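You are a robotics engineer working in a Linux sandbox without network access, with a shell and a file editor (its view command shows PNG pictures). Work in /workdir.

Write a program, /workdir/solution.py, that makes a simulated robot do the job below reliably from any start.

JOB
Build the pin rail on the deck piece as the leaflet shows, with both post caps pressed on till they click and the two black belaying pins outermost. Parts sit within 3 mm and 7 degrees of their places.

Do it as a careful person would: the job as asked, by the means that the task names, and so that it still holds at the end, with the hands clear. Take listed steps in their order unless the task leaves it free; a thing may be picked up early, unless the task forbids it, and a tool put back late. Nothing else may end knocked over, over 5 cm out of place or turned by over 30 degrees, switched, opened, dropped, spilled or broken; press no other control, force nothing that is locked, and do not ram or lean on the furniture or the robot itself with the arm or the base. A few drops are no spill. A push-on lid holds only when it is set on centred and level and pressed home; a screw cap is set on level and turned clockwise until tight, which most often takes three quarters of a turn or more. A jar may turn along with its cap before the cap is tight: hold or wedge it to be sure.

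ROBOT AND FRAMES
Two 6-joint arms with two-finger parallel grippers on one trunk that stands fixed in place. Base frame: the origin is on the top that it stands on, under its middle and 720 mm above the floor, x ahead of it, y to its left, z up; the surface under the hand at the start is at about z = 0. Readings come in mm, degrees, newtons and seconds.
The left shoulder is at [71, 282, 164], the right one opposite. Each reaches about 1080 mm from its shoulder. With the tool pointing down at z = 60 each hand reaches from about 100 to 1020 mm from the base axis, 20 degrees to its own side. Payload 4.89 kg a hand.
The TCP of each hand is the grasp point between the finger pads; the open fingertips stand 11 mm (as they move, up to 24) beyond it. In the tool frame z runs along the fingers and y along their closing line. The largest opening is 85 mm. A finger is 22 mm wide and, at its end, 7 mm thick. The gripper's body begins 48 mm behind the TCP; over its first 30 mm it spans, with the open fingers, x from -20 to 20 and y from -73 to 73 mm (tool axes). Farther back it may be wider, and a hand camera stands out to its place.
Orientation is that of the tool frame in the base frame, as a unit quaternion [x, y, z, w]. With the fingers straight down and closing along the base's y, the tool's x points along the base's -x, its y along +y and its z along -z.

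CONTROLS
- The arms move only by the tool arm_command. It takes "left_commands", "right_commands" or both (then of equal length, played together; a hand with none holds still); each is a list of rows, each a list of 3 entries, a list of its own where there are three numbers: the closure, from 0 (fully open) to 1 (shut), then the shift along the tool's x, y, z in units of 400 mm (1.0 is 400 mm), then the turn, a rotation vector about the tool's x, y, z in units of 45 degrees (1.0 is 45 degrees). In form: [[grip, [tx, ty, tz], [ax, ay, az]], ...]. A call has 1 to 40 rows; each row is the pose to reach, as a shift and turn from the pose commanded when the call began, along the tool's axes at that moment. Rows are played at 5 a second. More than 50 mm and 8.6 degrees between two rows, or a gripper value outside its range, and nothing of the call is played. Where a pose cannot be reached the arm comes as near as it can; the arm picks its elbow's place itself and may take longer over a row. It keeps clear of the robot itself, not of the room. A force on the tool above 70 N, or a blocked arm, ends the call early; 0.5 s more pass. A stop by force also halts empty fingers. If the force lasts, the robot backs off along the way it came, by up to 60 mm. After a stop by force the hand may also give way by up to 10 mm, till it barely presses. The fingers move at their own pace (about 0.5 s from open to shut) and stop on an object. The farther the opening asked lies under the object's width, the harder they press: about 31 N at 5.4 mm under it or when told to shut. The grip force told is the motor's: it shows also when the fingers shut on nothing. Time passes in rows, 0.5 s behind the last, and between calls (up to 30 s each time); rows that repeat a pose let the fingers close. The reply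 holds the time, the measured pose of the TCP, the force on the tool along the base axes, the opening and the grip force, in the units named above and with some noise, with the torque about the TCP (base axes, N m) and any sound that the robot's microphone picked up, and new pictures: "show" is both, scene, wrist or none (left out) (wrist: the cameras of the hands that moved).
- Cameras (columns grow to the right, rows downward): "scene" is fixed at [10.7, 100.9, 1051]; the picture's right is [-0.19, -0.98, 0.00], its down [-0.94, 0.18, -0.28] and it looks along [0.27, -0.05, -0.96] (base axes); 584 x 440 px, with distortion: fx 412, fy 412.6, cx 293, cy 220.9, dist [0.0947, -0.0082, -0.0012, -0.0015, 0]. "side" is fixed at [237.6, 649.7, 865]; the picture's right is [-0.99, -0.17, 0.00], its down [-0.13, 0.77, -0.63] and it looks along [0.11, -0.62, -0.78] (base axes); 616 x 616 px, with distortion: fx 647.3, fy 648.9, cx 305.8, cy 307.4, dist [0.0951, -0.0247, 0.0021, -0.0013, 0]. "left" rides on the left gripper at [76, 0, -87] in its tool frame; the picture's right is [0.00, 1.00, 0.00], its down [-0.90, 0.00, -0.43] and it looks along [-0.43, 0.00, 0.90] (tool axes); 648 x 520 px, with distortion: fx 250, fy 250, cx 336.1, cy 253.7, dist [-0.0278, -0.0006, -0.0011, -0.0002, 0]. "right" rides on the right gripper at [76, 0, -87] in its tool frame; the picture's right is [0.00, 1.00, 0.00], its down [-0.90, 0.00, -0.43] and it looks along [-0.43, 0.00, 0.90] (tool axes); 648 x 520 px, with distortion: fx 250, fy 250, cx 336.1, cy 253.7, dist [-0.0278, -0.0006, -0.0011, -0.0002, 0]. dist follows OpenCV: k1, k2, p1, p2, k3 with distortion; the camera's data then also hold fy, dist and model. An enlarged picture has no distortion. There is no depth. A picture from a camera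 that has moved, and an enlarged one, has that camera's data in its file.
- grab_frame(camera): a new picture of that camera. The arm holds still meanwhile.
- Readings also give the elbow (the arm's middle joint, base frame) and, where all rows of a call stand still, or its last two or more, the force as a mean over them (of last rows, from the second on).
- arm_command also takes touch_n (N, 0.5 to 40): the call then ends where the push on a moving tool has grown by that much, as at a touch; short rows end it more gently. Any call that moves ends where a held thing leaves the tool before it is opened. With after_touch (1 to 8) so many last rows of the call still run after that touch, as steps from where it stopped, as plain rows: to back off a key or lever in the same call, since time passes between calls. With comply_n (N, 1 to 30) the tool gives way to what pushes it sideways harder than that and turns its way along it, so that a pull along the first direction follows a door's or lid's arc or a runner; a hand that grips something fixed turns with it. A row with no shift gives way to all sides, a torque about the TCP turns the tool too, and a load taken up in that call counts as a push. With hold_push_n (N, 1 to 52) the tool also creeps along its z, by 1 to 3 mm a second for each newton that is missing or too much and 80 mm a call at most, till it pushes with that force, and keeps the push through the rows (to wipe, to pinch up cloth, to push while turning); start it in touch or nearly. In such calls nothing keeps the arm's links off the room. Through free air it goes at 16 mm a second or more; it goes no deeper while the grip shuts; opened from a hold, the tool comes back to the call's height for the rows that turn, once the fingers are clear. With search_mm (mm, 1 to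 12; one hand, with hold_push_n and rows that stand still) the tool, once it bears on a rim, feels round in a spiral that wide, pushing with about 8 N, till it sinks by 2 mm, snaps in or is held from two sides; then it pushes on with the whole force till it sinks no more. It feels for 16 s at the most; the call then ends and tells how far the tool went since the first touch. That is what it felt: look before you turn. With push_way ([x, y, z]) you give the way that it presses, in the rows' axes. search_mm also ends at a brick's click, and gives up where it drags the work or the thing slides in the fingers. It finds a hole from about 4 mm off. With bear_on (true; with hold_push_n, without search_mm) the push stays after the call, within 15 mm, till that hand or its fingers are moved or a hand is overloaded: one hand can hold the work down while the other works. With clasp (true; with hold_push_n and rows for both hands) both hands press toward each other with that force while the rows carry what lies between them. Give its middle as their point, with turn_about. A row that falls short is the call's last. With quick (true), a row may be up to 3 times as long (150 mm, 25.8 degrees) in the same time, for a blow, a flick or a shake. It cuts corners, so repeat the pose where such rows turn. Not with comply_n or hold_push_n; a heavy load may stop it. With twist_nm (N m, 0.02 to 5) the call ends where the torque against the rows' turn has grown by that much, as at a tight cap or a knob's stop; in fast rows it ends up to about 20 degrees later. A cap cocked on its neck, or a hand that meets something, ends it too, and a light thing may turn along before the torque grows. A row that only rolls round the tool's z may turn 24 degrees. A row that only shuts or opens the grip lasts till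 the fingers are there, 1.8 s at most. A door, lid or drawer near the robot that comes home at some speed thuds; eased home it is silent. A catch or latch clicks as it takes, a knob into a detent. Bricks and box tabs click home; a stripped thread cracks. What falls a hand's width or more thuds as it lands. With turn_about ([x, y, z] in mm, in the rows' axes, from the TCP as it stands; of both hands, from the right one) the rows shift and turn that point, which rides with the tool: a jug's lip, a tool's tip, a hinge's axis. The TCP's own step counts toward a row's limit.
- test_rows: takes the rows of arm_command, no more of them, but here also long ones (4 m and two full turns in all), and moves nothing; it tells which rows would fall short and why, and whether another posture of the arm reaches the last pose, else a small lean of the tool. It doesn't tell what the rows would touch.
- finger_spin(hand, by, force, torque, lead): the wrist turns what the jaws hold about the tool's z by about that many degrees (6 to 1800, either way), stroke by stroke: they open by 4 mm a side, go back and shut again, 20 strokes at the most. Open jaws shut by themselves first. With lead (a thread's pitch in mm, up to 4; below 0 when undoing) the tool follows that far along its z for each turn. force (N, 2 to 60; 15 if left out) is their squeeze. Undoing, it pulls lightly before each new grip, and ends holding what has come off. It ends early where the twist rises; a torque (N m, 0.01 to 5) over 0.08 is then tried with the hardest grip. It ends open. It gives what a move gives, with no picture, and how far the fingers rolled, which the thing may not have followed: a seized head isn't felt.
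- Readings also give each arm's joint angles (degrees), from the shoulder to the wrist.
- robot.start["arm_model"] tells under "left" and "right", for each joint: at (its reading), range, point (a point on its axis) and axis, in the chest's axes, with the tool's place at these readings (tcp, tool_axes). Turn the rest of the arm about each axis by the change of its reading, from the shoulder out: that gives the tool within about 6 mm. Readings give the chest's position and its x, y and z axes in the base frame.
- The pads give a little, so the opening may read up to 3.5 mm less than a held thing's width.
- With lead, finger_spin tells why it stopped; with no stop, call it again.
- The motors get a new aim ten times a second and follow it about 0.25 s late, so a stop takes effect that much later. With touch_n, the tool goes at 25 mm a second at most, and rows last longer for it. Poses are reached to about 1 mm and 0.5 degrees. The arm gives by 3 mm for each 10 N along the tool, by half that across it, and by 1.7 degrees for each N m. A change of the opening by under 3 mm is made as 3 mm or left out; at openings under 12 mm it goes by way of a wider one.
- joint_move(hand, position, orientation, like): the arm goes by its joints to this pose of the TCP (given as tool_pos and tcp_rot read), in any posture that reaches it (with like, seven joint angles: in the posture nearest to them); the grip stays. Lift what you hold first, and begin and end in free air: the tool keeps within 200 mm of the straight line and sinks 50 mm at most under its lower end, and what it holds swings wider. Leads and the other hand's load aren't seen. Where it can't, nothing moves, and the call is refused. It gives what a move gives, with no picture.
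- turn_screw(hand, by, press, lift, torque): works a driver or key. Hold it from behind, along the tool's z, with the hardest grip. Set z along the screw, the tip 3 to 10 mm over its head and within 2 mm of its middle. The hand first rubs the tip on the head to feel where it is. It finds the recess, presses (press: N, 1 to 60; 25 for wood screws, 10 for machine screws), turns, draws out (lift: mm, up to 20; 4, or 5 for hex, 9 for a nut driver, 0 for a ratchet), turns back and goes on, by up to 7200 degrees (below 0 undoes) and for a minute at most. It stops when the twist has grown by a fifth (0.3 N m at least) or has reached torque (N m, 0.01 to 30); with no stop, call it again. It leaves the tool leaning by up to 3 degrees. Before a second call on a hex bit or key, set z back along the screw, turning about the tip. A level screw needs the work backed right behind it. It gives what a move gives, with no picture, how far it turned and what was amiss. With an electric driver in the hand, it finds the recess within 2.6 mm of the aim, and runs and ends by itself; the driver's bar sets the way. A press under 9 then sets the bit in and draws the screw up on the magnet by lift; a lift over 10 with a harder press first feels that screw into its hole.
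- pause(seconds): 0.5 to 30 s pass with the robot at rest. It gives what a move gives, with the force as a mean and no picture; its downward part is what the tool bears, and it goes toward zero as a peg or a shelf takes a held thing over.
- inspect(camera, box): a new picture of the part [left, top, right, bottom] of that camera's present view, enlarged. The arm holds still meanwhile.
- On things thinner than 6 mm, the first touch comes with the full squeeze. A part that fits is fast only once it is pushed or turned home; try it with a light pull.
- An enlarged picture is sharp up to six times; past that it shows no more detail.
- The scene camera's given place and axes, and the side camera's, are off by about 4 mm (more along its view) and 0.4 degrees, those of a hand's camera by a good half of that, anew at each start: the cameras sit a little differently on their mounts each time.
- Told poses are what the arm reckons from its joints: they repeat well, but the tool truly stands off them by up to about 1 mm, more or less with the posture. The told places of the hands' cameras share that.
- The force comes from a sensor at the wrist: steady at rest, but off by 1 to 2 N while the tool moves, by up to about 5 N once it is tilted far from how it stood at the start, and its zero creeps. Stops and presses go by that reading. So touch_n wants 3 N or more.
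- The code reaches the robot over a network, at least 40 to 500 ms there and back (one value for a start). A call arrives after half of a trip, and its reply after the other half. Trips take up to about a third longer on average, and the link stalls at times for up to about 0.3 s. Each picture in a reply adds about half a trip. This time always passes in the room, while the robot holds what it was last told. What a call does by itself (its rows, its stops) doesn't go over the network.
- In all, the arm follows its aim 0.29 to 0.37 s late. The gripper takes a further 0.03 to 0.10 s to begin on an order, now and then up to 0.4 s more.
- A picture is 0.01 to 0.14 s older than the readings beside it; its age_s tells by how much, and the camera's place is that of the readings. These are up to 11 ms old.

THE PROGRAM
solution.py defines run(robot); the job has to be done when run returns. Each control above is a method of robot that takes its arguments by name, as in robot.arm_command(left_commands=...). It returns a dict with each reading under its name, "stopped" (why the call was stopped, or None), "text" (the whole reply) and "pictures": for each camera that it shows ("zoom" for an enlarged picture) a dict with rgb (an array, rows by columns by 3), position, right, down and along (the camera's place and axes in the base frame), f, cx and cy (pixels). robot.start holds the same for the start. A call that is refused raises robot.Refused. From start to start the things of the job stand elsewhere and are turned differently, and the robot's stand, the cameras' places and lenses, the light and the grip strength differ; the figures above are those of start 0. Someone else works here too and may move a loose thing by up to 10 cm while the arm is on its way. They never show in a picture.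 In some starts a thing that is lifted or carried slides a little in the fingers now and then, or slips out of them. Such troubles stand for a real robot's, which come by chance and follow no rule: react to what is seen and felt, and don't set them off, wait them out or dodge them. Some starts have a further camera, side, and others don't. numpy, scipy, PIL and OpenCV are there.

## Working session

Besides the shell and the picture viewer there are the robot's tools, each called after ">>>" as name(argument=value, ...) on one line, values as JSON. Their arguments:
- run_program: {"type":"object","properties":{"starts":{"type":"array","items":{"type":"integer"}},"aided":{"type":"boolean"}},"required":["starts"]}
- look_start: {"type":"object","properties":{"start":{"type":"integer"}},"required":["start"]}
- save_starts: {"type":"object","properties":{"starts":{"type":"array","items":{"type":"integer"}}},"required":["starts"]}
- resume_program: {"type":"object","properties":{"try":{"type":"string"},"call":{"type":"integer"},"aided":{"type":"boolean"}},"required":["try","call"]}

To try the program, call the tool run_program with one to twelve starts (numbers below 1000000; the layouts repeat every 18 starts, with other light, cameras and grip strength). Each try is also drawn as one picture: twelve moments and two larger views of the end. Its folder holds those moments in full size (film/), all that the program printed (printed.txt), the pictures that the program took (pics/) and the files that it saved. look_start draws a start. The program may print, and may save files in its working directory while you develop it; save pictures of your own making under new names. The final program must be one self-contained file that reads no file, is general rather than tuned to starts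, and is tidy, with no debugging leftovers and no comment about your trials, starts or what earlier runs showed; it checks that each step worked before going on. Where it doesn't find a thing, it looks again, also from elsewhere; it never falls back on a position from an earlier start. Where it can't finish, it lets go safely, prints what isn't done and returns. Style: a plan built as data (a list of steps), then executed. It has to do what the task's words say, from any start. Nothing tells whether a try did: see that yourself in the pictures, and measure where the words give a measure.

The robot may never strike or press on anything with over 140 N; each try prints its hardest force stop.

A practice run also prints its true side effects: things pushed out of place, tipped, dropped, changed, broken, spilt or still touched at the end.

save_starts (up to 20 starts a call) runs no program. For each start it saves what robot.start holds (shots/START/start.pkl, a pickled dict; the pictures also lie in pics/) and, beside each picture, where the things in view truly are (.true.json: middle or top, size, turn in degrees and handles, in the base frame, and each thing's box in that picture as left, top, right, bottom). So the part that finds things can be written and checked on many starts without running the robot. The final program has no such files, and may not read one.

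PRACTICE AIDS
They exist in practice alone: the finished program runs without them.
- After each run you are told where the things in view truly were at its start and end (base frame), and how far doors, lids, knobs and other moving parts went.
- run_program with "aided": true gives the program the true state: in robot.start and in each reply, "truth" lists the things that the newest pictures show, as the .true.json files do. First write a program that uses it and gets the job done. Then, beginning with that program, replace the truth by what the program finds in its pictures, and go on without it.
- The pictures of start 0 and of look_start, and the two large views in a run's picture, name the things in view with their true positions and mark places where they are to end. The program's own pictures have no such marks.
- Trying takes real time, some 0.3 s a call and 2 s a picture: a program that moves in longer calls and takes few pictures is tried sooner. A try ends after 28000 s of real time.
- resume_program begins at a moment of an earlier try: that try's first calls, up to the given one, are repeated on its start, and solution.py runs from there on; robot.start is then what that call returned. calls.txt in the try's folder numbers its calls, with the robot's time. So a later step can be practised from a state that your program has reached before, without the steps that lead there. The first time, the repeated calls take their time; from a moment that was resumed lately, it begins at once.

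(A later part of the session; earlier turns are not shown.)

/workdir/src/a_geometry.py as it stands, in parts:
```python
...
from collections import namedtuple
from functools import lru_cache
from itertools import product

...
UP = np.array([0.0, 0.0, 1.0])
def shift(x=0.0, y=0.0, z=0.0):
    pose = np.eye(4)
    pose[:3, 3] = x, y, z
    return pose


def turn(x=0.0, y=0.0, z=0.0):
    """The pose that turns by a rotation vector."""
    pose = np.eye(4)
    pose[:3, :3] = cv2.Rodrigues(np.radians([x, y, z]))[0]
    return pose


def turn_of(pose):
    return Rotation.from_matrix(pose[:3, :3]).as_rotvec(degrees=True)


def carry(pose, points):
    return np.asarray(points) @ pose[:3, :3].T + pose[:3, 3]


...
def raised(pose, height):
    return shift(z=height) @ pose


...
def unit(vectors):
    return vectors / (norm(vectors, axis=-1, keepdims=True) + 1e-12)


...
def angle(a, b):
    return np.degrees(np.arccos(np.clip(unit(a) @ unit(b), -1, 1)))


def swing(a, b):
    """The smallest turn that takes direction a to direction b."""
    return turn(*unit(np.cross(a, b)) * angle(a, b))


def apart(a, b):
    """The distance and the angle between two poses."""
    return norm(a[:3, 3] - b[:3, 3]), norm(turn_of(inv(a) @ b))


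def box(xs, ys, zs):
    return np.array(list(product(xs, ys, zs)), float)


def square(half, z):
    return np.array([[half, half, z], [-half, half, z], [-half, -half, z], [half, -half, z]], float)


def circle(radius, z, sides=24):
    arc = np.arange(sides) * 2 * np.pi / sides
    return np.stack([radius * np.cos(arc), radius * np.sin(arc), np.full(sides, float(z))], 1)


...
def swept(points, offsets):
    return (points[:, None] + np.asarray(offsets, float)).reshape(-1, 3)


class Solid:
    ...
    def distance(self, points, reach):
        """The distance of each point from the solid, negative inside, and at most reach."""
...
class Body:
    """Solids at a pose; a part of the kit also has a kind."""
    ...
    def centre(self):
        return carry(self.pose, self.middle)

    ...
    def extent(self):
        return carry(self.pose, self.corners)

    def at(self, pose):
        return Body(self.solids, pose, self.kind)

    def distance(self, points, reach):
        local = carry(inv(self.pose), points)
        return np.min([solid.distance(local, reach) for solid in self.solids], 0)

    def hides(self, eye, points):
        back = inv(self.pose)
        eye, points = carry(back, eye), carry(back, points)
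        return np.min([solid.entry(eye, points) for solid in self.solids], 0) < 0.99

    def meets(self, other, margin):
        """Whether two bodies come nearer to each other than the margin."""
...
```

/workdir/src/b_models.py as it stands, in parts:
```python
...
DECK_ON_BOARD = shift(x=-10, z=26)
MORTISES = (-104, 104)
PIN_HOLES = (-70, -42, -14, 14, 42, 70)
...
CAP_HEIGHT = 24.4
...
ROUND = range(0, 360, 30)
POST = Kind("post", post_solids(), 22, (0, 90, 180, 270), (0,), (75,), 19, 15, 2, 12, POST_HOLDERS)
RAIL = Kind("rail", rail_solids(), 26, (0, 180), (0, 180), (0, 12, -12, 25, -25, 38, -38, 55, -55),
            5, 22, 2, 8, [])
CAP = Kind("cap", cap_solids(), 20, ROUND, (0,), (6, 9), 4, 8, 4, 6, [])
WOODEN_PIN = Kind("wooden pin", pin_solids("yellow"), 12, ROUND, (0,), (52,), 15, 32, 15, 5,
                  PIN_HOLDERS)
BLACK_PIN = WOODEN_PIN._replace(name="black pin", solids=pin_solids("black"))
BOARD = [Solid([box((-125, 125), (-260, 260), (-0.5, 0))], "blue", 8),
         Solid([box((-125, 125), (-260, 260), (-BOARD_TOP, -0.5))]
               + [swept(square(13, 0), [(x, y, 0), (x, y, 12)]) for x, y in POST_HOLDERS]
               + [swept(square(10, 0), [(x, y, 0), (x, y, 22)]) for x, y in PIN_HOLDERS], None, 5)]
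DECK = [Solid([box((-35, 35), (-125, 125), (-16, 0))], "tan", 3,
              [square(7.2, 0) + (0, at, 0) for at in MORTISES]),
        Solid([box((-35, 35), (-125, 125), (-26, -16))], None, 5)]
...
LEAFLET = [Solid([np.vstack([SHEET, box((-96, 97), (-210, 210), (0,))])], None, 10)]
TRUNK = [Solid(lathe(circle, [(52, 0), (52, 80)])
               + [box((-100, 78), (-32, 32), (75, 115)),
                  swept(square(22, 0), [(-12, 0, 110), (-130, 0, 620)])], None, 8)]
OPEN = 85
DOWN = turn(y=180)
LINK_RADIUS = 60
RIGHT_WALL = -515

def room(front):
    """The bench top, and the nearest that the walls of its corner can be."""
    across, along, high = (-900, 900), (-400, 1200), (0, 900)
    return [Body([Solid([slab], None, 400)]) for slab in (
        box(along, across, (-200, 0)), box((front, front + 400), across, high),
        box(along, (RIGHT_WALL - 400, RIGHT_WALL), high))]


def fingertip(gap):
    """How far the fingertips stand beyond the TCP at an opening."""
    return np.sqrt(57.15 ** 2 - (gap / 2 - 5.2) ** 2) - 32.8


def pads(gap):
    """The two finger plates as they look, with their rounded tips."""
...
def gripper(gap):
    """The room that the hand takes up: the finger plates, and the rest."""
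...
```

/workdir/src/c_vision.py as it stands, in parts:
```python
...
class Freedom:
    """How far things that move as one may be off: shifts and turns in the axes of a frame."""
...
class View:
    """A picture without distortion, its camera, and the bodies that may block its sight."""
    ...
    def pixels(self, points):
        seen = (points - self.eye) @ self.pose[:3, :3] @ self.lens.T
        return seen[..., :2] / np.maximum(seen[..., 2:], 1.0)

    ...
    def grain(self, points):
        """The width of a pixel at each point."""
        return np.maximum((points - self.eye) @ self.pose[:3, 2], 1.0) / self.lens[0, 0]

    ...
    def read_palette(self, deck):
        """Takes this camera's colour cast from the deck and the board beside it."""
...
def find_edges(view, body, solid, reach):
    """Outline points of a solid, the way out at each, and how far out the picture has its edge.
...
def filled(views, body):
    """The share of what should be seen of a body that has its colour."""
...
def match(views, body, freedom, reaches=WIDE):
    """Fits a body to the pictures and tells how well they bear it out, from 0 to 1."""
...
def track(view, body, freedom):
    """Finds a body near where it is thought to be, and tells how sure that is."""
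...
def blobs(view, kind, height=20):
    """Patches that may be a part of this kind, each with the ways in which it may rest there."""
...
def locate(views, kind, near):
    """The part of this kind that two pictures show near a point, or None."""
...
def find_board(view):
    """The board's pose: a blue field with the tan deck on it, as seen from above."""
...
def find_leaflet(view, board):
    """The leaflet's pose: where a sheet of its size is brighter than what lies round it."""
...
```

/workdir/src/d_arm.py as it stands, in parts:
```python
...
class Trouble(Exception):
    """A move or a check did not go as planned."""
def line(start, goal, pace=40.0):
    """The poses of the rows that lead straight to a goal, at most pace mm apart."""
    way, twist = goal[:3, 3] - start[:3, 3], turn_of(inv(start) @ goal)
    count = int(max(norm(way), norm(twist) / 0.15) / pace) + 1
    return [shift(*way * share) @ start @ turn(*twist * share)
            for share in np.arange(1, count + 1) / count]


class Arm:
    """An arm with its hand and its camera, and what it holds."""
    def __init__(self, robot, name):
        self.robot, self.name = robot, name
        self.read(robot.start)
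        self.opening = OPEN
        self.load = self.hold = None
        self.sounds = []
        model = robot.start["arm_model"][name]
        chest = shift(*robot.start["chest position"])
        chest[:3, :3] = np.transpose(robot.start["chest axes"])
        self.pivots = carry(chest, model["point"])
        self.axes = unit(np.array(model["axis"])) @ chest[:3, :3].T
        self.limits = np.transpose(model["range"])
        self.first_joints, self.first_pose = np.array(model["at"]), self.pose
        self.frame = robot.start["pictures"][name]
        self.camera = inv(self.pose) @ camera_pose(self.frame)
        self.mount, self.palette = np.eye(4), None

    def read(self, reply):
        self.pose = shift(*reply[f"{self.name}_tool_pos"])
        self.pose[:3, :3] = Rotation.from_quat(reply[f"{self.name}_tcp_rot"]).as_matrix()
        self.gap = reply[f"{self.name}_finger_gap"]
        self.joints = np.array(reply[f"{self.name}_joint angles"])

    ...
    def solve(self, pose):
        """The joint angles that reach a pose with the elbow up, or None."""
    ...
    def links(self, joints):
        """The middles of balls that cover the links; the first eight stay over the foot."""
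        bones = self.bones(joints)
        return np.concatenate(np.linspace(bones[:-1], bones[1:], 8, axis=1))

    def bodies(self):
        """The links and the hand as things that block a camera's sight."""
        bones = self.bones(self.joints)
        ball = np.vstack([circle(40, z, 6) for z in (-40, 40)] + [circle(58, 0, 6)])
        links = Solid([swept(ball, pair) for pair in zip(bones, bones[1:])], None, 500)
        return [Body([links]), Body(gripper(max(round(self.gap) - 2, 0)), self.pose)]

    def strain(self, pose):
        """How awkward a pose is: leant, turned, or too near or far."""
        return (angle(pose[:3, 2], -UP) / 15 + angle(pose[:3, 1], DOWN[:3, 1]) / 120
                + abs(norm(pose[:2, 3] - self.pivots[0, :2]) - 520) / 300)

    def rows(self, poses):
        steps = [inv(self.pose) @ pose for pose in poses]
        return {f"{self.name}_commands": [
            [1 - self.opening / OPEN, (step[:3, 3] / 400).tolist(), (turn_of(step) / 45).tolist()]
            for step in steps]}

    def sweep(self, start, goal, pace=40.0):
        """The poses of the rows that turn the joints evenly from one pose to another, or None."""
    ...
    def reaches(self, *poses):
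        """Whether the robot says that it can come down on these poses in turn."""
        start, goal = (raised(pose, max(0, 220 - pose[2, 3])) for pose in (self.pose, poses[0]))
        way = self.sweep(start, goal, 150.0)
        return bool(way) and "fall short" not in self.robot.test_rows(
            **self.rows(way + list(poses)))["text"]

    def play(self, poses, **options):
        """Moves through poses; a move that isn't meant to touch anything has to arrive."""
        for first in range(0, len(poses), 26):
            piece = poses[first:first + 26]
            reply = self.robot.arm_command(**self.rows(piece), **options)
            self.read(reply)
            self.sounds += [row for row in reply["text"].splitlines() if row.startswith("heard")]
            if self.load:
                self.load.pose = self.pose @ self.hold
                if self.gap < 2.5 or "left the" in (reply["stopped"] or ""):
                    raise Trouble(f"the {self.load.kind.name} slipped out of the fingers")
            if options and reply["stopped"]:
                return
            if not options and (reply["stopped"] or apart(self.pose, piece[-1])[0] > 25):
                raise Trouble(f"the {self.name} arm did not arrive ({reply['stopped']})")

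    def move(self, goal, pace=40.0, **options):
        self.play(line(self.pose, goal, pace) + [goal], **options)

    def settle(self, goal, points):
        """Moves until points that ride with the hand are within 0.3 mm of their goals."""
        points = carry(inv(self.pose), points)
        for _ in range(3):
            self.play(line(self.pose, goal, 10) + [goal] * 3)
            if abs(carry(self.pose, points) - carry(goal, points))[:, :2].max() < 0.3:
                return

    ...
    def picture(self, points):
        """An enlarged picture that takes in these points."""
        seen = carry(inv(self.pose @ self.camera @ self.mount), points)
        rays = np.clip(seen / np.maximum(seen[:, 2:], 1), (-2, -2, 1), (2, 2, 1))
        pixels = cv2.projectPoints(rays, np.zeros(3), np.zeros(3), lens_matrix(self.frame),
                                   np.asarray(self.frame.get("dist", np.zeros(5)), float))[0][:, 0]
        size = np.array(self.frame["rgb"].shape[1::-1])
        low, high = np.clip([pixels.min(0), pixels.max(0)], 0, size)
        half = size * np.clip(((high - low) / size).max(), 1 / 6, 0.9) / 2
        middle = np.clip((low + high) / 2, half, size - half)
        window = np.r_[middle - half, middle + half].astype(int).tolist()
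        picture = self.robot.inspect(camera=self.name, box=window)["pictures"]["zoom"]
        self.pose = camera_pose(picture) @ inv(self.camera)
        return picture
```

```bash
cd /workdir && cat > src/e_bench.py <<'EOF'
# ---------------------------------------------------------------- the bench

BEARINGS = range(0, 360, 45)
# Rounds of looks for missing parts: a spot from the board's middle, and the sides to look from.
SEARCH = [[(-10, y, BEARINGS) for y in (-140, 140)],
          [(-10, y, (side,)) for side in (0, 180) for y in (140, -140)],
          [(x, y, BEARINGS) for x, y in ((60, 400), (-170, 170), (-170, -170), (60, -400))]]


def cheapest_first(options):
    return [option[1:] for option in sorted(options, key=lambda option: option[0])]


class Bench:
    """What is known of the things on the bench, and how the hands get about among them."""

    def __init__(self, robot, kit):
        self.robot, self.kit = robot, kit
        self.arms = [Arm(robot, "left"), Arm(robot, "right")]
        self.arm = self.arms[0]
        self.board, self.deck, self.leaflet = Body(BOARD), Body(DECK), Body(LEAFLET)
        self.fixtures = [self.board, self.deck, self.leaflet, Body(TRUNK)]
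        self.room, self.parts = [], []

    # Getting about

    def clear(self, arm, pose, gap, margin, part=None):
        """Whether the hand and the arm fit at a pose, leaving aside the part that it handles."""
        things = [thing for thing in self.room + self.fixtures + self.parts if thing is not part]
        for solid, more in zip(gripper(gap), (0, 1.5)):
            body = Body([solid], pose)
            if any(body.meets(thing, margin + more + 4 * (thing is self.leaflet)) for thing in things):
                return False
        joints = arm.solve(pose)
        if joints is None:
            return False
        balls = arm.links(joints)[8:]
        return all(thing.distance(balls, LINK_RADIUS).min() >= LINK_RADIUS for thing in things)

    def passable(self, arm, pose, margin):
        """Whether the hand and its load can pass through a pose."""
        if not arm.load:
            return self.clear(arm, pose, arm.opening, margin)
        load = arm.load.at(pose @ arm.hold)
        others = [thing for thing in self.room + self.fixtures + self.parts if thing is not arm.load]
        if not self.clear(arm, pose, load.kind.width, margin, arm.load):
            return False
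        balls = np.vstack([each.links(arm.solve(pose) if each is arm else each.joints)
                           for each in self.arms])
        return (load.distance(balls, LINK_RADIUS).min() >= LINK_RADIUS
                and not any(load.meets(thing, margin) for thing in others))

    def route(self, arm, goal):
        """The rows' poses that go up, across and down to a goal."""
        corners = Body(gripper(0)).corners
        if arm.load:
            corners = np.vstack([corners, carry(arm.hold, arm.load.corners)])
        for level in (160, 220, 285, 110, 70):
            start, end = (raised(pose, max(0, level - carry(pose, corners)[:, 2].min()))
                          for pose in (arm.pose, goal))
            up, across, down = line(arm.pose, start, 30), arm.sweep(start, end), line(end, goal, 30)
            if (across and all(self.passable(arm, pose, 0) for pose in up[1:] + down)
                    and all(self.passable(arm, pose, 8) for pose in across[1:-1])):
                return up + across + [end] + down + [goal]
        raise Trouble(f"the {arm.name} hand finds no free way")

    def park(self, arm):
        x = min(self.leaflet.pose[0, 3] - 20, 540)
        goal = shift(x, 470 if arm.name == "left" else -305, 370) @ DOWN
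        if apart(arm.pose, goal)[0] > 15:
            arm.play(self.route(arm, goal))

    def take_turn(self, arm):
        """One arm works at a time, while the other waits aside."""
        for other in self.arms:
            if other is not arm:
                self.park(other)
        return arm

    def travel(self, arm, goal, opening):
        self.arm = self.take_turn(arm)
        if arm.palette is None:
            self.calibrate(arm)
        arm.opening = opening
        arm.play(self.route(arm, goal))

    def effort(self, arm, pose):
        return arm.strain(pose) + 1.5 * (arm is not self.arm)

    # Looking

    def look(self, arm, points):
        picture = arm.picture(points)
        hands = [body for each in self.arms for body in each.bodies()]
        return View(picture, arm.mount, arm.palette, self.fixtures + self.parts + hands)

    def vantage(self, spot, distance, bearings, arms):
        """An arm, a pose from which its camera sees a spot, and the bearing of its sight."""
        probes = spot + np.vstack([circle(radius, 5, 8) for radius in (8, 25)])
        gaze = carry(turn(y=-8), UP)
        options = []
        for tilt, bearing in product((16, 32), bearings):
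            sight = carry(turn(z=bearing) @ turn(y=-tilt), -UP)
            eye = spot - distance * sight
            hidden = np.any([thing.hides(eye, probes) for thing in self.fixtures + self.parts], 0)
            for arm, yaw in product(arms, BEARINGS):
                pose = turn(z=yaw) @ DOWN
                pose = swing(carry(pose, gaze), sight) @ pose
                pose = shift(*eye - carry(pose, arm.camera[:3, 3])) @ pose
                options.append((self.effort(arm, pose) + 6 * hidden.mean(), arm, pose, bearing, eye))
        for arm, pose, bearing, eye in cheapest_first(options):
            if self.clear(arm, pose, OPEN, 10):
                balls, ray = arm.links(arm.solve(pose)), np.linspace(eye, spot, 12)
                unblocked = norm(balls[:, None] - ray, axis=2).min() > LINK_RADIUS + 15
                if unblocked and self.take_turn(arm).reaches(pose):
                    return arm, pose, bearing
        raise Trouble("no hand can look there")

    def view_of(self, spot, radius, bearings=BEARINGS):
        """Takes a hand to where it sees round a spot; returns the view and its bearing."""
        arm, pose, bearing = self.vantage(spot, max(260, 1.9 * radius), bearings, self.arms)
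        self.travel(arm, pose, OPEN)
        return self.look(arm, spot + circle(radius, 0)), bearing

    def find_fixtures(self, picture):
        """Finds the board, the deck and the leaflet roughly, in a fixed camera's picture."""
        view = View(picture)
        rough, results = find_board(view), []
        for yaw in (0, 180):
            self.board.pose = rough @ turn(z=yaw)
            self.deck.pose = self.board.pose @ DECK_ON_BOARD
            view.read_palette(self.deck)
            both = [self.board, self.deck]
            free = dict.fromkeys(both, Freedom(rough, 10, 10, 0.1, 0.1, 0.1, 3))
            results.append((fit([(view, body) for body in both], free, (15, 10, 5, 2)), self.board.pose))
        sureness, self.board.pose = max(results, key=lambda result: result[0])
        self.deck.pose = self.board.pose @ DECK_ON_BOARD
        contrast, self.leaflet.pose = find_leaflet(view, self.board)
        return sureness > 0.65 and contrast > 0.07

    def begin(self):
        """Finds the fixtures, drawing the hands back if they are in the way, and then the parts."""
        reach = np.vstack([arm.links(arm.joints) for arm in self.arms])
        cameras = [name for name in ("scene", "side") if name in self.robot.start["pictures"]]
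        for attempt, camera in enumerate(cameras * 3):
            if self.find_fixtures(self.robot.grab_frame(camera=camera)["pictures"][camera]):
                break
            for arm, y in zip(self.arms, (400, -310)):
                arm.move(raised(arm.pose, 370 - arm.pose[2, 3]))
                arm.move(shift(460 - 10 * attempt, y, 370) @ DOWN)
        else:
            raise Trouble("the board and the leaflet are not to be seen")
        self.room = room(max(self.leaflet.extent[:, 0].max(), reach[:, 0].max() + 75),
                         min(RIGHT_WALL, reach[:, 1].min() - LINK_RADIUS - 10))
        self.calibrate(self.take_turn(self.arm))
        self.survey()

    def calibrate(self, arm):
        """Finds the deck, and from it and the open fingers how a camera sits on its hand."""
        arm.opening = OPEN
        bearings = list(BEARINGS)
        for _ in range(3):
            _, pose, bearing = self.vantage(self.deck.centre, 300, bearings, [arm])
            bearings.remove(bearing)
            arm.play(self.route(arm, pose) + [pose] * 2)
            far = self.look(arm, carry(self.deck.pose, box((-100, 100), (-160, 160), (0,))))
            near = self.look(arm, carry(arm.pose, box((-18, 18), (-52, 52), (-24, 18))))
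            near.palette, near.blockers = far.read_palette(self.deck), []
            fingers = Body(pads(arm.gap), arm.pose)
            together = [self.board, self.deck, self.leaflet]
            free = dict.fromkeys(together, Freedom(self.deck.pose, 15, 15, 0.01, 0.001, 0.001, 2))
            fit([(far, self.deck)], free, (25, 15, 8, 4))
            free.update(dict.fromkeys((far, near), Freedom(near.pose, 3, 3, 3, 0.25, 0.25, 0.25)))
            if fit([(far, self.deck), (near, fingers)], free, (6,) + WIDE) > 0.75:
                arm.mount, arm.palette = inv(arm.pose @ arm.camera) @ near.pose, far.palette
                return
        raise Trouble(f"the {arm.name} camera does not make out the deck and its own fingers")

    def missing(self):
        """The kinds of which fewer parts are known than the kit has."""
        kinds = {kind.name: kind for kind in self.kit}.values()
        return [kind for kind in kinds if sum(part.kind is kind for part in self.parts)
                < sum(each is kind for each in self.kit)]

    def add(self, part, views):
        """Takes note of a part, unless it is one that is known already."""
        if part and all(norm(part.centre - other.centre) > 8 for other in self.parts):
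            self.parts.append(part)
            for view in views:
                view.blockers.append(part)

    def check_holders(self, views):
        for view, kind in product(views, self.missing()):
            for x, y in kind.holders:
                part = Body(kind.solids, self.board.pose @ shift(x, y), kind)
                freedom = Freedom(part.pose, 1.5, 1.5, 0.3, 0.5, 0.5, 0.5)
                if filled([view], part) > 0.5 and match([view], part, freedom, FINE) > 0.7:
                    self.add(part, views)

    def examine(self, kind, spot):
        """Looks at a spot from two sides; returns the part of this kind that is there, or None."""
        radius = 1.15 * Body(kind.solids).radius + 45
        first, bearing = self.view_of(spot, radius)
        if not any(blobs(first, kind, spot[2])):
            return None
        with suppress(Trouble):
            second, _ = self.view_of(spot, radius, [bearing + more for more in (135, 180, 225)])
            return locate([first, second], kind, spot)
        second, _ = self.view_of(spot, radius, [bearing - 90, bearing + 90])
        return locate([first, second], kind, spot)

    def survey(self):
        """Looks for the missing parts, in ever wider rounds."""
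        for stations in SEARCH:
            if not self.missing():
                return
            views = []
            for x, y, bearings in stations:
                with suppress(Trouble):
                    views.append(self.view_of(self.board.pose[:3, 3] + (x, y, 0), 200, bearings)[0])
            self.check_holders(views)
            for kind in self.missing():
                tried = []
                while any(each is kind for each in self.missing()) and len(tried) < 4:
                    fresh = [blob for view in views for blob in blobs(view, kind)
                             if blob.likeness > 0.15 and blob.spot[0] > 0 and abs(blob.spot[1]) < 560
                             and all(norm(blob.spot - spot) > 30 for spot in tried)]
                    if not fresh:
                        break
                    tried.append(max(fresh, key=lambda blob: blob.likeness).spot)
                    with suppress(Trouble):
                        self.add(self.examine(kind, tried[-1]), views)


EOF
cat > src/f_job.py <<'EOF'
# ---------------------------------------------------------------- building

HOVER = 20
Step = namedtuple("Step", "stage name action kind seat")


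def misfit(part, seat):
    """How far a part's ends are from their places in a seat: sideways, and upward."""
    ends = box((0,), (0,), (part.corners[:, 2].min(), part.corners[:, 2].max()))
    errors = min((carry(part.pose, ends) - carry(seat @ turn(x=end), ends)
                  for end in part.kind.ends), key=norm)
    return norm(errors[:, :2], axis=1).max(), errors[:, 2].max()


def backed(pose, distance):
    """A tool pose drawn back upward, in the plane of its finger plates."""
    return shift(*distance * unit(UP - pose[2, 1] * pose[:3, 1])) @ pose


def grips(kind, spin, lean, downhill):
    """The ways to hold a part from one direction, the firmest first, as poses of the tool on it."""
    spots = [(0, depth) for depth in (kind.depth, kind.depth / 2 + 1, 3)]
    spots += [(5, 7), (7, 3.5), (1.5, 3), (-1.5, 3), (0, 1), (0, -1)]
    for (across, depth), height in product(spots, kind.grips):
        if depth >= 3 or kind is RAIL:
            yield (turn(z=spin) @ shift(z=height) @ turn(y=180 + lean)
                   @ shift(-across * downhill, 0, depth - fingertip(kind.width)))


class Builder:
    """Carries out the steps of the plan on a bench."""

    def __init__(self, bench):
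        self.bench = bench
        self.done = {}
        self.failures = []

    def loose_parts(self, kind):
        return [part for part in self.bench.parts
                if part.kind is kind and part not in self.done.values()]

    def lose(self, part, why):
        self.bench.parts.remove(part)
        return Trouble(f"the {part.kind.name} {why}")

    # Choosing how

    def setbacks(self, pose):
        """How often the hand has already failed at much the same pose."""
        return sum(max(apart(pose, other)) < 20 for other in self.failures)

    def seatings(self, arm, part, grip, step):
        """The turns of a part in its seat that leave room for the hand, each with its drop."""
        kind, seat = part.kind, self.bench.deck.pose @ step.seat
        options = []
        for end, spin, drop in product(kind.ends, kind.spins, (0, kind.slack)):
            twist = turn(x=end) @ turn(z=spin)
            pose = raised(seat @ twist @ grip, drop)
            if angle(pose[:3, 2], -UP) < 68:
                options.append((arm.strain(pose) + 2 * bool(drop), twist, drop, pose))
        for twist, drop, pose in cheapest_first(options):
            above = raised(pose, kind.entry + HOVER - drop)
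            if all(self.bench.clear(arm, at, gap, 0.5, part) for at, gap in (
                    (pose, kind.width + 9), (pose, kind.width), (above, kind.width + 9))):
                yield twist, drop, (above, pose)

    def opening_for(self, arm, part, pose):
        """An opening with which the hand can come down on a part and shut, or None."""
        width = part.kind.width
        if self.bench.clear(arm, pose, width, 0.7, part):
            for opening in (width + 20, width + 12, width + 7):
                if all(self.bench.clear(arm, backed(pose, back), opening, 0.7, part)
                       for back in (0, 15, 35, 60)):
                    return opening
        return None

    def choose_grip(self, step):
        """An arm, a part, a grip and an opening that serve both for picking up and for seating."""
        kind, options = step.kind, []
        seats = [step.seat @ turn(x=end) @ turn(z=spin) for end in kind.ends for spin in (0, 180)]
        for part, spin, lean in product(self.loose_parts(kind), kind.spins, range(-165, 180, 15)):
            way = turn(z=spin) @ turn(y=180 + lean)
            pose = part.pose @ way
            tilt = min(angle((seat @ way)[:3, 2], -UP) for seat in seats)
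            if max(tilt, angle(pose[:3, 2], -UP)) < 66:
                options += [(self.bench.effort(arm, pose) + tilt / 12 + (tilt / 45) ** 2
                             + 2 * self.setbacks(pose), arm, part, spin, lean, pose)
                            for arm in self.bench.arms]
        for arm, part, spin, lean, way in cheapest_first(options):
            for grip in grips(kind, spin, lean, -np.sign(way[2, 0])):
                pose = part.pose @ grip
                opening = self.opening_for(arm, part, pose)
                seatings = list(islice(self.seatings(arm, part, grip, step), 3)) if opening else []
                if seatings:
                    if (self.bench.take_turn(arm).reaches(backed(pose, 60), pose)
                            and any(arm.reaches(*poses) for _, _, poses in seatings)):
                        self.failures.append(way)
                        return arm, part, grip, opening
                    break
        raise Trouble(f"no {kind.name} lies where a hand can take it")

    # Measuring

    def measure_deck(self, view, around):
        """The deck's pose as a picture has it, from all that stands firmly on it."""
        deck = self.bench.deck
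        known = {body: body.pose for body in [deck, *self.done.values()]
                 if body is deck or body.kind.spins is not ROUND}
        freedom = Freedom(shift(*around), 1.5, 1.5, 0.7, 0.15, 0.15, 0.3)
        sureness = fit([(view, body) for body in known], dict.fromkeys(known, freedom))
        seen = deck.pose
        for body, pose in known.items():
            body.pose = pose
        return seen if sureness > FOUND else deck.pose

    def measure_load(self, arm, step):
        """Finds how the part sits in the fingers, and returns the view of it and its seat."""
        part = arm.load
        view = self.bench.look(arm, np.vstack([swept(part.extent, square(8, 0)), self.surroundings(step)]))
        part.pose = arm.pose @ arm.hold
        if track(view, part, Freedom(arm.pose @ shift(z=12), 3, 0.5, 3, 1, 5, 1)) < FOUND:
            raise Trouble(f"the {part.kind.name} is not to be made out in the fingers")
        arm.hold = inv(arm.pose) @ part.pose
        return view

    def surroundings(self, step):
        """Points round the mouth of a seat, for a picture to take in."""
        radius = 38 if step.kind is POST else 25
        return (self.bench.deck.pose @ step.seat)[:3, 3] + circle(radius, step.kind.entry)

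    def shows_seated(self, view, part, step, tolerance):
        seat = self.measure_deck(view, part.centre) @ step.seat
        part.pose = seat
        sureness = match([view], part, Freedom(shift(*part.centre), 0.5, 0.5, 3, 0.7, 0.7, 0.5))
        sideways, upward = misfit(part, seat)
        part.pose = self.bench.deck.pose @ step.seat
        return sureness > FOUND and sideways < 2.5 and upward < tolerance

    def is_seated(self, part, step, view, tolerance=2.0):
        """Whether a part is in its seat; where the view leaves doubt, it is looked at again."""
        for bearings in ((0, 45, 315), (135, 180, 225), None):
            if self.shows_seated(view, part, step, tolerance):
                return True
            if bearings:
                view, _ = self.bench.view_of(part.centre, part.radius + 25, bearings)
        return False

    # Handling

    def pick(self, arm, part, grip, opening):
        kind, before = part.kind, part.centre
        self.bench.travel(arm, backed(part.pose @ grip, 60), opening)
        view = self.bench.look(arm, swept(part.extent, square(15, 0)))
        if track(view, part, Freedom(shift(*before), 4, 4, 0.7, 0.7, 0.7, 3)) < FOUND:
            raise self.lose(part, "is no longer where it was")
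        if norm(part.centre - before) > 6:
            raise self.lose(part, "has been moved")
        pose = part.pose @ grip
        arm.move(backed(pose, 55))
        arm.move(backed(pose, 6), 5, touch_n=5)
        if apart(arm.pose, pose)[0] < 9:
            arm.move(pose, 2, touch_n=4)
        if apart(arm.pose, pose)[0] > 3:
            raise self.lose(part, "could not be reached: the fingers touched something")
        arm.grip(0)
        if not -4 < arm.gap - kind.width < 2.5:
            arm.grip(opening)
            raise self.lose(part, "was not between the fingers")
        hold = inv(arm.pose) @ part.pose
        arm.load, arm.hold, arm.origin = part, shift(y=-(hold @ grip)[1, 3]) @ hold, part.pose
        arm.move(raised(arm.pose, 40), 10)

    def lower(self, arm, seat, height, feel):
        """Brings the held part down to a height over its seat; feels for the way in if asked."""
        kind = arm.load.kind
        goal = seat @ inv(arm.hold)
        arm.settle(raised(goal, kind.entry + 4), arm.load.extent)
        way = shift(z=goal[2, 3] + height - arm.pose[2, 3])
        arm.move(way @ arm.pose, 2.5, touch_n=kind.push)
        if feel and misfit(arm.load, seat)[1] > kind.slack + 1:
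            arm.play([arm.pose] * 3, hold_push_n=10, search_mm=4)

    def insert(self, arm, step):
        """Brings the held part into its seat, measuring both anew before each try."""
        part, kind = arm.load, step.kind
        tries = 0
        for _ in range(9):
            choice = next((each for each in self.seatings(arm, part, inv(arm.hold), step)
                           if arm.reaches(*each[2])), None)
            if choice is None:
                raise Trouble(f"the hand has no room to seat the {kind.name} as it is held")
            twist, drop, (above, _) = choice
            if max(apart(arm.pose, above)) > 15:
                self.bench.travel(arm, above, 0)
            arm.move(above, 10)
            view = self.measure_load(arm, step)
            seat = self.measure_deck(view, self.surroundings(step).mean(0)) @ step.seat @ twist
            sideways, upward = misfit(part, seat)
            if sideways > 4 or abs(upward - kind.entry - HOVER) > 4:
                continue
            self.lower(arm, seat, drop or -1, feel=tries > 0)
            self.measure_load(arm, step)
            sideways, upward = misfit(part, seat)
            if sideways < 4 and upward < kind.slack + 1:
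                return
            tries += 1
            arm.move(raised(arm.pose, kind.entry + HOVER - upward), 10)
        raise Trouble(f"the {kind.name} does not go into its seat")

    def release(self, arm):
        width, arm.load = arm.load.kind.width, None
        arm.grip(width + 9)
        arm.move(backed(arm.pose, 50), 12)

    def free_hand(self):
        """After trouble: a part that is still held goes back where it lay, and the hand rises."""
        arm = self.bench.arm
        part = arm.load
        try:
            arm.move(raised(arm.pose, np.clip(200 - arm.pose[2, 3], 0, 45)), 12)
            if part:
                self.bench.travel(arm, raised(arm.origin @ inv(arm.hold), 45), 0)
                arm.move(raised(arm.origin @ inv(arm.hold), 40), 10)
                arm.move(raised(arm.pose, -42), 3, touch_n=5)
                self.release(arm)
        finally:
            if part in self.bench.parts and (arm.gap < 2.5 or not arm.load):
                self.bench.parts.remove(part)
                arm.load = None

    # The actions that steps name

    def mount(self, step):
        """Takes a loose part, sets it into its seat and sees that it sits there."""
        self.bench.survey()
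        seat = self.bench.deck.pose @ step.seat
        tolerance = 4.0 if step.kind is CAP else 2.0
        for part in self.loose_parts(step.kind):
            if max(np.abs(misfit(part, seat))) < tolerance + 1:
                return part
        arm, part, grip, opening = self.choose_grip(step)
        self.pick(arm, part, grip, opening)
        self.insert(arm, step)
        self.release(arm)
        view = self.bench.look(arm, np.vstack([part.extent, self.surroundings(step)]))
        if not self.is_seated(part, step, view, tolerance):
            raise self.lose(part, "does not sit in its seat")
        return part

    def press(self, step):
        """Presses a cap home with the shut fingertips, harder each time, till it clicks."""
        bench, arm = self.bench, self.bench.arm
        seat = bench.deck.pose @ step.seat
        cap = min((part for part in self.done.values() if part.kind is CAP),
                  key=lambda part: misfit(part, seat))
        poses = [raised(seat, CAP_HEIGHT + fingertip(0)) @ turn(z=yaw) @ DOWN for yaw in (0, 90, -90)]
        pose = next((pose for pose in poses if bench.clear(arm, pose, 0, 1, cap) and arm.reaches(pose)), None)
        if pose is None:
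            raise Trouble("the hand has no room to press the cap")
        bench.travel(arm, raised(pose, 25), 0)
        arm.move(raised(pose, 8), 10)
        arm.move(raised(pose, -2), 2, touch_n=4)
        for force in (30, 42, 52):
            arm.play([arm.pose] * 10, hold_push_n=force)
            if arm.clicks:
                break
        clicked, arm.clicks = arm.clicks, 0
        arm.move(raised(arm.pose, 40), 10)
        arm.opening = 40
        arm.move(raised(pose, 45), 10)
        view = bench.look(arm, np.vstack([cap.extent, self.surroundings(step)]))
        if not self.is_seated(cap, step, view, 2.0 if clicked else 1.0):
            raise Trouble("the cap has not clicked home")
        return cap

    # Carrying out

    def carry_out(self, step, tries=6):
        for _ in range(tries):
            if step.name in self.done:
                return
            try:
                if self.bench.arm.load:
                    raise Trouble("the hand is not free")
                self.done[step.name] = step.action(self, step)
                self.failures.clear()
                print(f"Done: {step.name}")
            except Trouble as trouble:
                print(f"Trouble with '{step.name}': {trouble}")
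                with suppress(Trouble):
                    self.free_hand()

    def review(self, plan):
        """Looks over the whole build; steps whose part is not in its seat are open again."""
        view, _ = self.bench.view_of(self.bench.deck.centre + 80 * UP, 140, (0, 45, 315))
        for step in plan:
            part = self.done.get(step.name)
            if part and not (part in self.bench.parts and self.is_seated(part, step, view)):
                del self.done[step.name]
                self.bench.parts = [other for other in self.bench.parts if other is not part]


def make_plan():
    """The leaflet's stages in their order; each seat is a pose on the top of the deck."""
    sides = list(zip(("right", "left"), MORTISES))
    plan = [Step(1, f"set the {side} post", Builder.mount, POST, shift(0, y, -15)) for side, y in sides]
    plan.append(Step(2, "lay the rail", Builder.mount, RAIL, shift(z=72) @ turn(z=90) @ turn(y=90)))
    for side, y in sides:
        plan.append(Step(3, f"set the {side} cap", Builder.mount, CAP, shift(0, y, 79)))
        plan.append(Step(3, f"press the {side} cap", Builder.press, CAP, shift(0, y, 79)))
    for number, y in enumerate(PIN_HOLES, 1):
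        kind = BLACK_PIN if y in (PIN_HOLES[0], PIN_HOLES[-1]) else WOODEN_PIN
        plan.append(Step(4, f"set a {kind.name} in hole {number}", Builder.mount, kind, shift(0, y, 47)))
    return plan


def run(robot):
    plan = make_plan()
    bench = Bench(robot, [step.kind for step in plan if step.action is Builder.mount])
    builder = Builder(bench)

    def undone():
        return [step for step in plan if step.name not in builder.done]

    try:
        bench.begin()
        for _ in range(2):
            for step in undone():
                if step.stage == undone()[0].stage:
                    builder.carry_out(step)
            builder.review(plan)
            if not undone():
                break
    except Trouble as trouble:
        print(f"Stopping: {trouble}")
    for arm in bench.arms:
        with suppress(Trouble):
            bench.park(arm)
    print("Not done: " + ", ".join(step.name for step in undone()) if undone() else "The pin rail is built.")
EOF
python3 - <<'EOF'
s=open('src/a_geometry.py').read()
s=s.replace("from functools","from contextlib import suppress\nfrom functools").replace("import product","import islice, product")
open('src/a_geometry.py','w').write(s)
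s=open('src/b_models.py').read()
s=s.replace("def room(front):","def room(front, right):").replace("(RIGHT_WALL - 400, RIGHT_WALL)","(right - 400, right)")
open('src/b_models.py','w').write(s)
s=open('src/d_arm.py').read()
s=s.replace("""        self.load = self.hold = None
        self.sounds = []""","""        self.load = self.hold = self.origin = None
        self.clicks = 0""")
s=s.replace("""            self.sounds += [row for row in reply["text"].splitlines() if row.startswith("heard")]""","""            self.clicks += "snap" in str(reply.get("heard"))""")
s=s.replace("""            reply = self.robot.arm_command(**self.rows(piece), **options)""","""            reply = self.call(self.robot.arm_command, **self.rows(piece), **options)""")
s=s.replace("""self.robot.test_rows(
            **self.rows""","""self.call(
            self.robot.test_rows, **self.rows""")
s=s.replace("self.robot.inspect(camera","self.call(self.robot.inspect, camera")
s=s.replace('''    def read(self, reply):''','''    def call(self, control, **arguments):
        try:
            return control(**arguments)
        except self.robot.Refused as refusal:
            raise Trouble(f"the robot refused: {refusal}") from refusal

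    def read(self, reply):''')
open('src/d_arm.py','w').write(s)
EOF
cat > debug.py <<'EOF'


# ======== development only: logging, overlays, replies
import pickle as _pk, time as _time, traceback as _tb, sys as _sys
np.set_printoptions(precision=2, suppress=True, linewidth=200)
_LOG=[]; _REC=[]; _N=[0,0]; _TRUTH=[None]; _CLOCK=[0]; _OUT=['']; _SAMPLES=[]
def _log(*a): _LOG.append(f'[{_N[0]} {_CLOCK[0]:.0f}s] '+' '.join(str(x) for x in a))
def _P(p): return f'{p[:3,3].round(1)} z{p[:3,2].round(2)} x{p[:3,0].round(2)}'
class _Proxy:
    def __init__(s,r): s.r=r; s.start=dict(r.start); s.Refused=r.Refused; _REC.append(s.strip(s.start))
    def strip(s,r):
        r=dict(r)
        if r.get('pictures'): r['pictures']={k:{**p,'rgb':cv2.imencode('.png',p['rgb'])[1]} for k,p in r['pictures'].items()}
        return r
    def __getattr__(s,n):
        def f(**k):
            try: r=getattr(s.r,n)(**k)
            except s.Refused as e: _N[0]+=1; _REC.append(str(e)); _log('REFUSED',n,e); raise
            _N[0]+=1; _REC.append(s.strip(r)); _CLOCK[0]=r.get('clock',_CLOCK[0])
            if r.get('truth'): _TRUTH[0]=r['truth']
            if n=='arm_command':
                h='left' if 'left_commands' in k else 'right'
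                extra=[l for l in r['text'].splitlines() if not l.startswith(('left_','right_','clock','chest','left joints','right joints','stops so far','hardest'))]
                _log('   cmd',h,len(k[h+'_commands']),{a:b for a,b in k.items() if 'commands' not in a} or '',r[h+'_tool_pos'],'F',r[h+'_force'],'gap',r[h+'_finger_gap'],*extra)
            elif n=='test_rows' and 'every' not in r['text']: _log('   test',r['text'][:170])
            return r
        return f
def _overlay(view,bodies,tag):
    im=np.uint8(255*(np.clip(view.rgb,0,255)/255)**.75)[...,::-1].copy()
    for b in bodies:
        for s in b.solids:
            if not s.colour: continue
            p,o,d=find_edges(view,b,s,0.5)
            if not len(p): continue
            for q,e,t in zip(view.pixels(p),d,2.5*np.hypot(.12,.5*view.grain(p))):
                cv2.circle(im,(int(q[0]*16),int(q[1]*16)),16,(0,255,0) if abs(e)<t else (255,0,255),-1,cv2.LINE_AA,4)
    _N[1]+=1; cv2.putText(im,f'{view.n} {tag}',(5,20),0,.6,(0,255,255),2); cv2.imwrite(f'{_OUT[0]}o{_N[1]:03d}_{view.n}_{tag.split()[0]}.jpg',im)
    _SAMPLES.append((view.n,tag,view.pose,view.palette and tuple(view.palette),[(b.kind.name if b.kind else b.solids[0].colour,b.pose) for b in bodies],view.hand,view.state))
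def _wrap(owner,name,after):
    old=owner[name] if isinstance(owner,dict) else getattr(owner,name)
    def new(*a,**k):
        t=_time.process_time(); r=old(*a,**k); after(r,_time.process_time()-t,*a,**k); return r
    owner.__setitem__(name,new) if isinstance(owner,dict) else setattr(owner,name,new)
_Q=[0,0]
def _true(part):
    c=[np.array(t['centre']) for t in _TRUTH[0] or [] if 'centre' in t]
    return 'err '+str(min((part.centre-x for x in c),key=norm).round(1)) if c else ''
def _look(v,t,b,arm,pts): v.n=_N[0]; v.hand=(arm.pose,arm.gap); v.state=([x.pose for x in b.fixtures],[(p.kind.name,p.pose) for p in b.parts]); b.views=getattr(b,'views',[])[-3:]+[v]
_wrap(Bench,'look',_look)
_wrap(globals(),'fit',lambda r,t,*a:_Q.__setitem__(0,r))
_wrap(globals(),'match',lambda r,t,*a:_Q.__setitem__(1,r))
def _cal(r,t,b,arm):
    _log('calibrated',arm.name,f'{_Q[0]:.2f}',arm.mount[:3,3],turn_of(arm.mount),'deck',b.deck.pose[:3,3],turn_of(b.deck.pose),'leaflet',b.leaflet.pose[:2,3],arm.palette)
    _overlay(b.views[-2],[b.deck],'caldeck'); _overlay(b.views[-1],[Body(pads(arm.gap),arm.pose)],'calpads')
_wrap(Bench,'calibrate',_cal)
def _hold(r,t,b,views):
    _log('holders',[p.kind.name for p in b.parts])
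    for v in views:
        _overlay(v,b.parts,'survey')
        for k in b.missing(): _log('  blobs',v.n,k.name,[(round(float(x.likeness),2),x.spot[:2].round().tolist()) for x in blobs(v,k)])
_wrap(Bench,'check_holders',_hold)
def _loc(r,t,views,kind,near):
    q=match(views,r.at(r.pose),Freedom(r.pose,.1,.1,.1,.1,.1,.1),FINE) if r else 0
    _log('locate',kind.name,near.round(),f'{t:.1f}s',r and f'{r.centre.round(1)} {_P(r.pose)} q {q:.2f} fill {filled(views,r):.2f} {_true(r)}')
    for v in views: _overlay(v,[r] if r else [],f'locate {kind.name} {q:.2f}')
_wrap(globals(),'locate',_loc)
def _trk(r,t,v,b,f):
    _log('track',b.kind.name,f'q {r:.2f} fill {filled([v],b):.2f}',b.centre.round(1),_true(b),'inhand',(inv(v.hand[0])@b.pose)[:3,3],np.degrees((inv(v.hand[0])@b.pose)[:3,2])); _overlay(v,[b],f'track {b.kind.name} {r:.2f}')
_wrap(globals(),'track',_trk)
def _md(r,t,s,v,around):
    C=r@inv(s.bench.deck.pose); _log('deck',f'q {_Q[0]:.2f}',carry(C,around)-around,turn_of(C))
    if _Q[0]<0.8 or 1:
        bs=[b for b in dict.fromkeys([s.bench.deck,*s.done.values()]) if not b.kind or b.kind.spins is not ROUND]; old=[b.pose for b in bs]
        for b in bs: b.pose=C@b.pose
        _overlay(v,bs,f'deck {_Q[0]:.2f}')
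        for b,p in zip(bs,old): b.pose=p
_wrap(Builder,'measure_deck',_md)
def _mf(r,t,part,seat):
    who=_sys._getframe(2).f_code.co_name
    if who in('insert','shows_seated','lower'): _log('misfit',who,part.kind.name,np.round(r,2),f'q {_Q[1]:.2f}')
    if who=='shows_seated': _overlay(_sys._getframe(2).f_locals['view'],[part],f'seated {part.kind.name} {_Q[1]:.2f}')
_wrap(globals(),'misfit',_mf)
_wrap(Builder,'choose_grip',lambda r,t,s,step,*a:_log('GRIP',step.name,f'{t:.1f}s',r[0].name,'tool',_P(r[1].pose@r[2]),'grip',_P(r[2]),r[3]))
_print=print
def print(*a):
    _log('>>>',*a)
    if not str(a[0]).startswith('Done'): _print(*a)
_run=run
def run(robot):
    t=_time.process_time()
    try: _run(_Proxy(robot))
    except BaseException: _log(_tb.format_exc()); _print(_tb.format_exc()[-900:])
    finally:
        _log('cpu',_time.process_time()-t)
        open(_OUT[0]+'log.txt','w').write('\n'.join(_LOG)+'\n'); _pk.dump(_SAMPLES,open(_OUT[0]+'samples.pkl','wb'))
        if not _OUT[0]:
            for r in _REC:
                if isinstance(r,dict):
                    for p in (r.get('pictures') or {}).values(): p['rgb']=None
            _pk.dump(_REC,open('replies.pkl','wb'))
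EOF
sed -i "s/{\*\*p,'rgb':cv2.imencode('.png',p\['rgb'\])\[1\]}/{**p,'rgb':None}/" debug.py
cat > build.sh <<'EOF'
#!/bin/sh
# ./build.sh        -> final solution.py ; ./build.sh dev [extra.py] -> with logging
cd /workdir
if [ "$1" = dev ]; then cat src/*.py debug.py $2 > solution.py; else cat src/*.py > solution.py; fi
python3 -c "import solution" && wc -l solution.py
EOF
chmod +x build.sh; ./build.sh dev
```

```text
1512 solution.py
```

>>> run_program(starts=[11,9], aided=true)

```text
start 11: the program ran to its end; ended at 749 s after 511 calls; force stops 0; side effects: none; picture: runs/007_start11/film.png
truly, at the start (base frame, mm): bitt post middle [390.0, 175.0, 60.0], turned -90.0 degrees; bitt post middle [390.0, 230.0, 60.0], turned -90.0 degrees; pin rail middle [243.0, 0.0, 16.0], turned -90.0 degrees; iron belaying pin middle [395.0, -230.0, 40.0], turned -90.0 degrees; wooden belaying pin middle [395.0, -175.0, 40.0], turned -90.0 degrees; wooden belaying pin middle [330.0, -175.0, 40.0], turned -90.0 degrees; wooden belaying pin middle [330.0, -230.0, 40.0], turned -90.0 degrees; wooden belaying pin middle [265.0, -230.0, 40.0], turned -90.0 degrees; iron belaying pin middle [265.0, -175.0, 40.0], turned -90.0 degrees; post cap middle [287.0, 189.0, 21.0], turned 71.0 degrees; post cap middle [447.0, 244.0, 21.0], turned -65.0 degrees; pin rail leaflet middle [612.0, 30.0, 133.0], turned -94.0 degrees; deck piece middle [330.0, 0.0, 22.0], turned -90.0 degrees; pin rail board middle [340.0, 0.0, 16.0], turned -90.0 degrees
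truly, at the end (base frame, mm): bitt post middle [331.0, -110.0, 71.0], turned -92.0 degrees; bitt post middle [337.0, 98.0, 71.0], turned -91.0 degrees; pin rail middle [334.0, -6.0, 107.0], turned 89.0 degrees; iron belaying pin middle [397.0, -232.0, 40.0], turned -90.0 degrees; wooden belaying pin middle [397.0, -177.0, 40.0], turned -90.0 degrees; wooden belaying pin middle [332.0, -177.0, 40.0], turned -90.0 degrees; wooden belaying pin middle [332.0, -232.0, 40.0], turned -90.0 degrees; wooden belaying pin middle [267.0, -232.0, 40.0], turned -90.0 degrees; iron belaying pin middle [267.0, -177.0, 40.0], turned -90.0 degrees; post cap middle [331.0, -110.0, 126.0], turned 70.0 degrees; post cap middle [491.0, 184.0, 9.0], turned -79.0 degrees; pin rail leaflet middle [612.0, 30.0, 133.0], turned -94.0 degrees
Trouble with 'set the right cap': the cap slipped out of the fingers
Trouble with 'set the left cap': no cap lies where a hand can take it
Trouble with 'set the left cap': no cap lies where a hand can take it
Trouble with 'set the left cap': no cap lies where a hand can take it
Trouble with 'set the left cap': no cap lies where a hand can take it
Trouble with 'set the left cap': no cap lies where a hand can take it
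Trouble with 'set the left cap': no cap lies where a hand can take it
Trouble with 'press the left cap': the cap has not clicked home
Trouble with 'press the left cap': the cap has not clicked home
Trouble with 'press the left cap': the cap has not clicked home
Trouble with 'press the left cap': the cap has not clicked home
Trouble with 'press the left cap': the cap has not clicked home
Trouble with 'press the left cap': the cap has not clicked home
Trouble with 'set the left cap': no cap lies where a hand can take it
Trouble with 'set the left cap': no cap lies where a hand can take it
Trouble with 'set the left cap': no cap lies where a hand can take it
Trouble with 'set the left cap': no cap lies where a hand can take it
Trouble with 'set the left cap': no cap lies where a hand can take it
Trouble with 'set the left cap': no cap lies where a hand can take it
Trouble with 'press the left cap': the cap has not clicked home
Trouble with 'press the left cap': the cap has not clicked home
Trouble with 'press the left cap': the cap has not clicked home
Trouble with 'press the left cap': the cap has not clicked home
Trouble with 'press the left cap': the cap has not clicked home
Trouble with 'press the left cap': the cap has not clicked home
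Not done: set the right post, set the left post, set the right cap, press the right cap, set the left cap, press the left cap, set a black pin in hole 1, set a wooden pin in hole 2, set a wooden pin in hole 3, set a wooden pin in hole 4, set a wooden pin in hole 5, set a black pin in hole 6

start 9: the program ran to its end; ended at 651 s after 373 calls; force stops 0; side effects: none; picture: runs/007_start9/film.png
truly, at the start (base frame, mm): bitt post middle [390.0, 175.0, 60.0], turned -90.0 degrees; bitt post middle [390.0, 230.0, 60.0], turned -90.0 degrees; pin rail middle [238.0, 85.0, 16.0], turned 80.0 degrees; iron belaying pin middle [395.0, -230.0, 40.0], turned -90.0 degrees; wooden belaying pin middle [395.0, -175.0, 40.0], turned -90.0 degrees; wooden belaying pin middle [330.0, -175.0, 40.0], turned -90.0 degrees; wooden belaying pin middle [330.0, -230.0, 40.0], turned -90.0 degrees; wooden belaying pin middle [265.0, -230.0, 40.0], turned -90.0 degrees; iron belaying pin middle [265.0, -175.0, 40.0], turned -90.0 degrees; post cap middle [366.0, 275.0, 12.0], turned 73.0 degrees; post cap middle [271.0, 257.0, 21.0], turned 50.0 degrees; pin rail leaflet middle [616.0, 3.0, 133.0], turned -86.0 degrees; deck piece middle [330.0, 0.0, 22.0], turned -90.0 degrees
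truly, at the end (base frame, mm): bitt post middle [330.0, -104.0, 71.0], turned -90.0 degrees; bitt post middle [330.0, 104.0, 71.0], turned -90.0 degrees; pin rail middle [331.0, -1.0, 107.0], turned 90.0 degrees; iron belaying pin middle [331.0, 69.0, 113.0], turned -30.0 degrees; wooden belaying pin middle [331.0, 13.0, 113.0], turned -150.0 degrees; wooden belaying pin middle [330.0, -43.0, 113.0], turned -149.0 degrees; wooden belaying pin middle [331.0, 41.0, 113.0], turned -150.0 degrees; wooden belaying pin middle [331.0, -15.0, 113.0], turned -150.0 degrees; iron belaying pin middle [330.0, -71.0, 113.0], turned -118.0 degrees; post cap middle [330.0, 104.0, 126.0], turned 162.0 degrees; post cap middle [330.0, -104.0, 126.0], turned 48.0 degrees; pin rail leaflet middle [616.0, 3.0, 133.0], turned -86.0 degrees
Trouble with 'set a black pin in hole 1': the black pin is no longer where it was
The pin rail is built.
```

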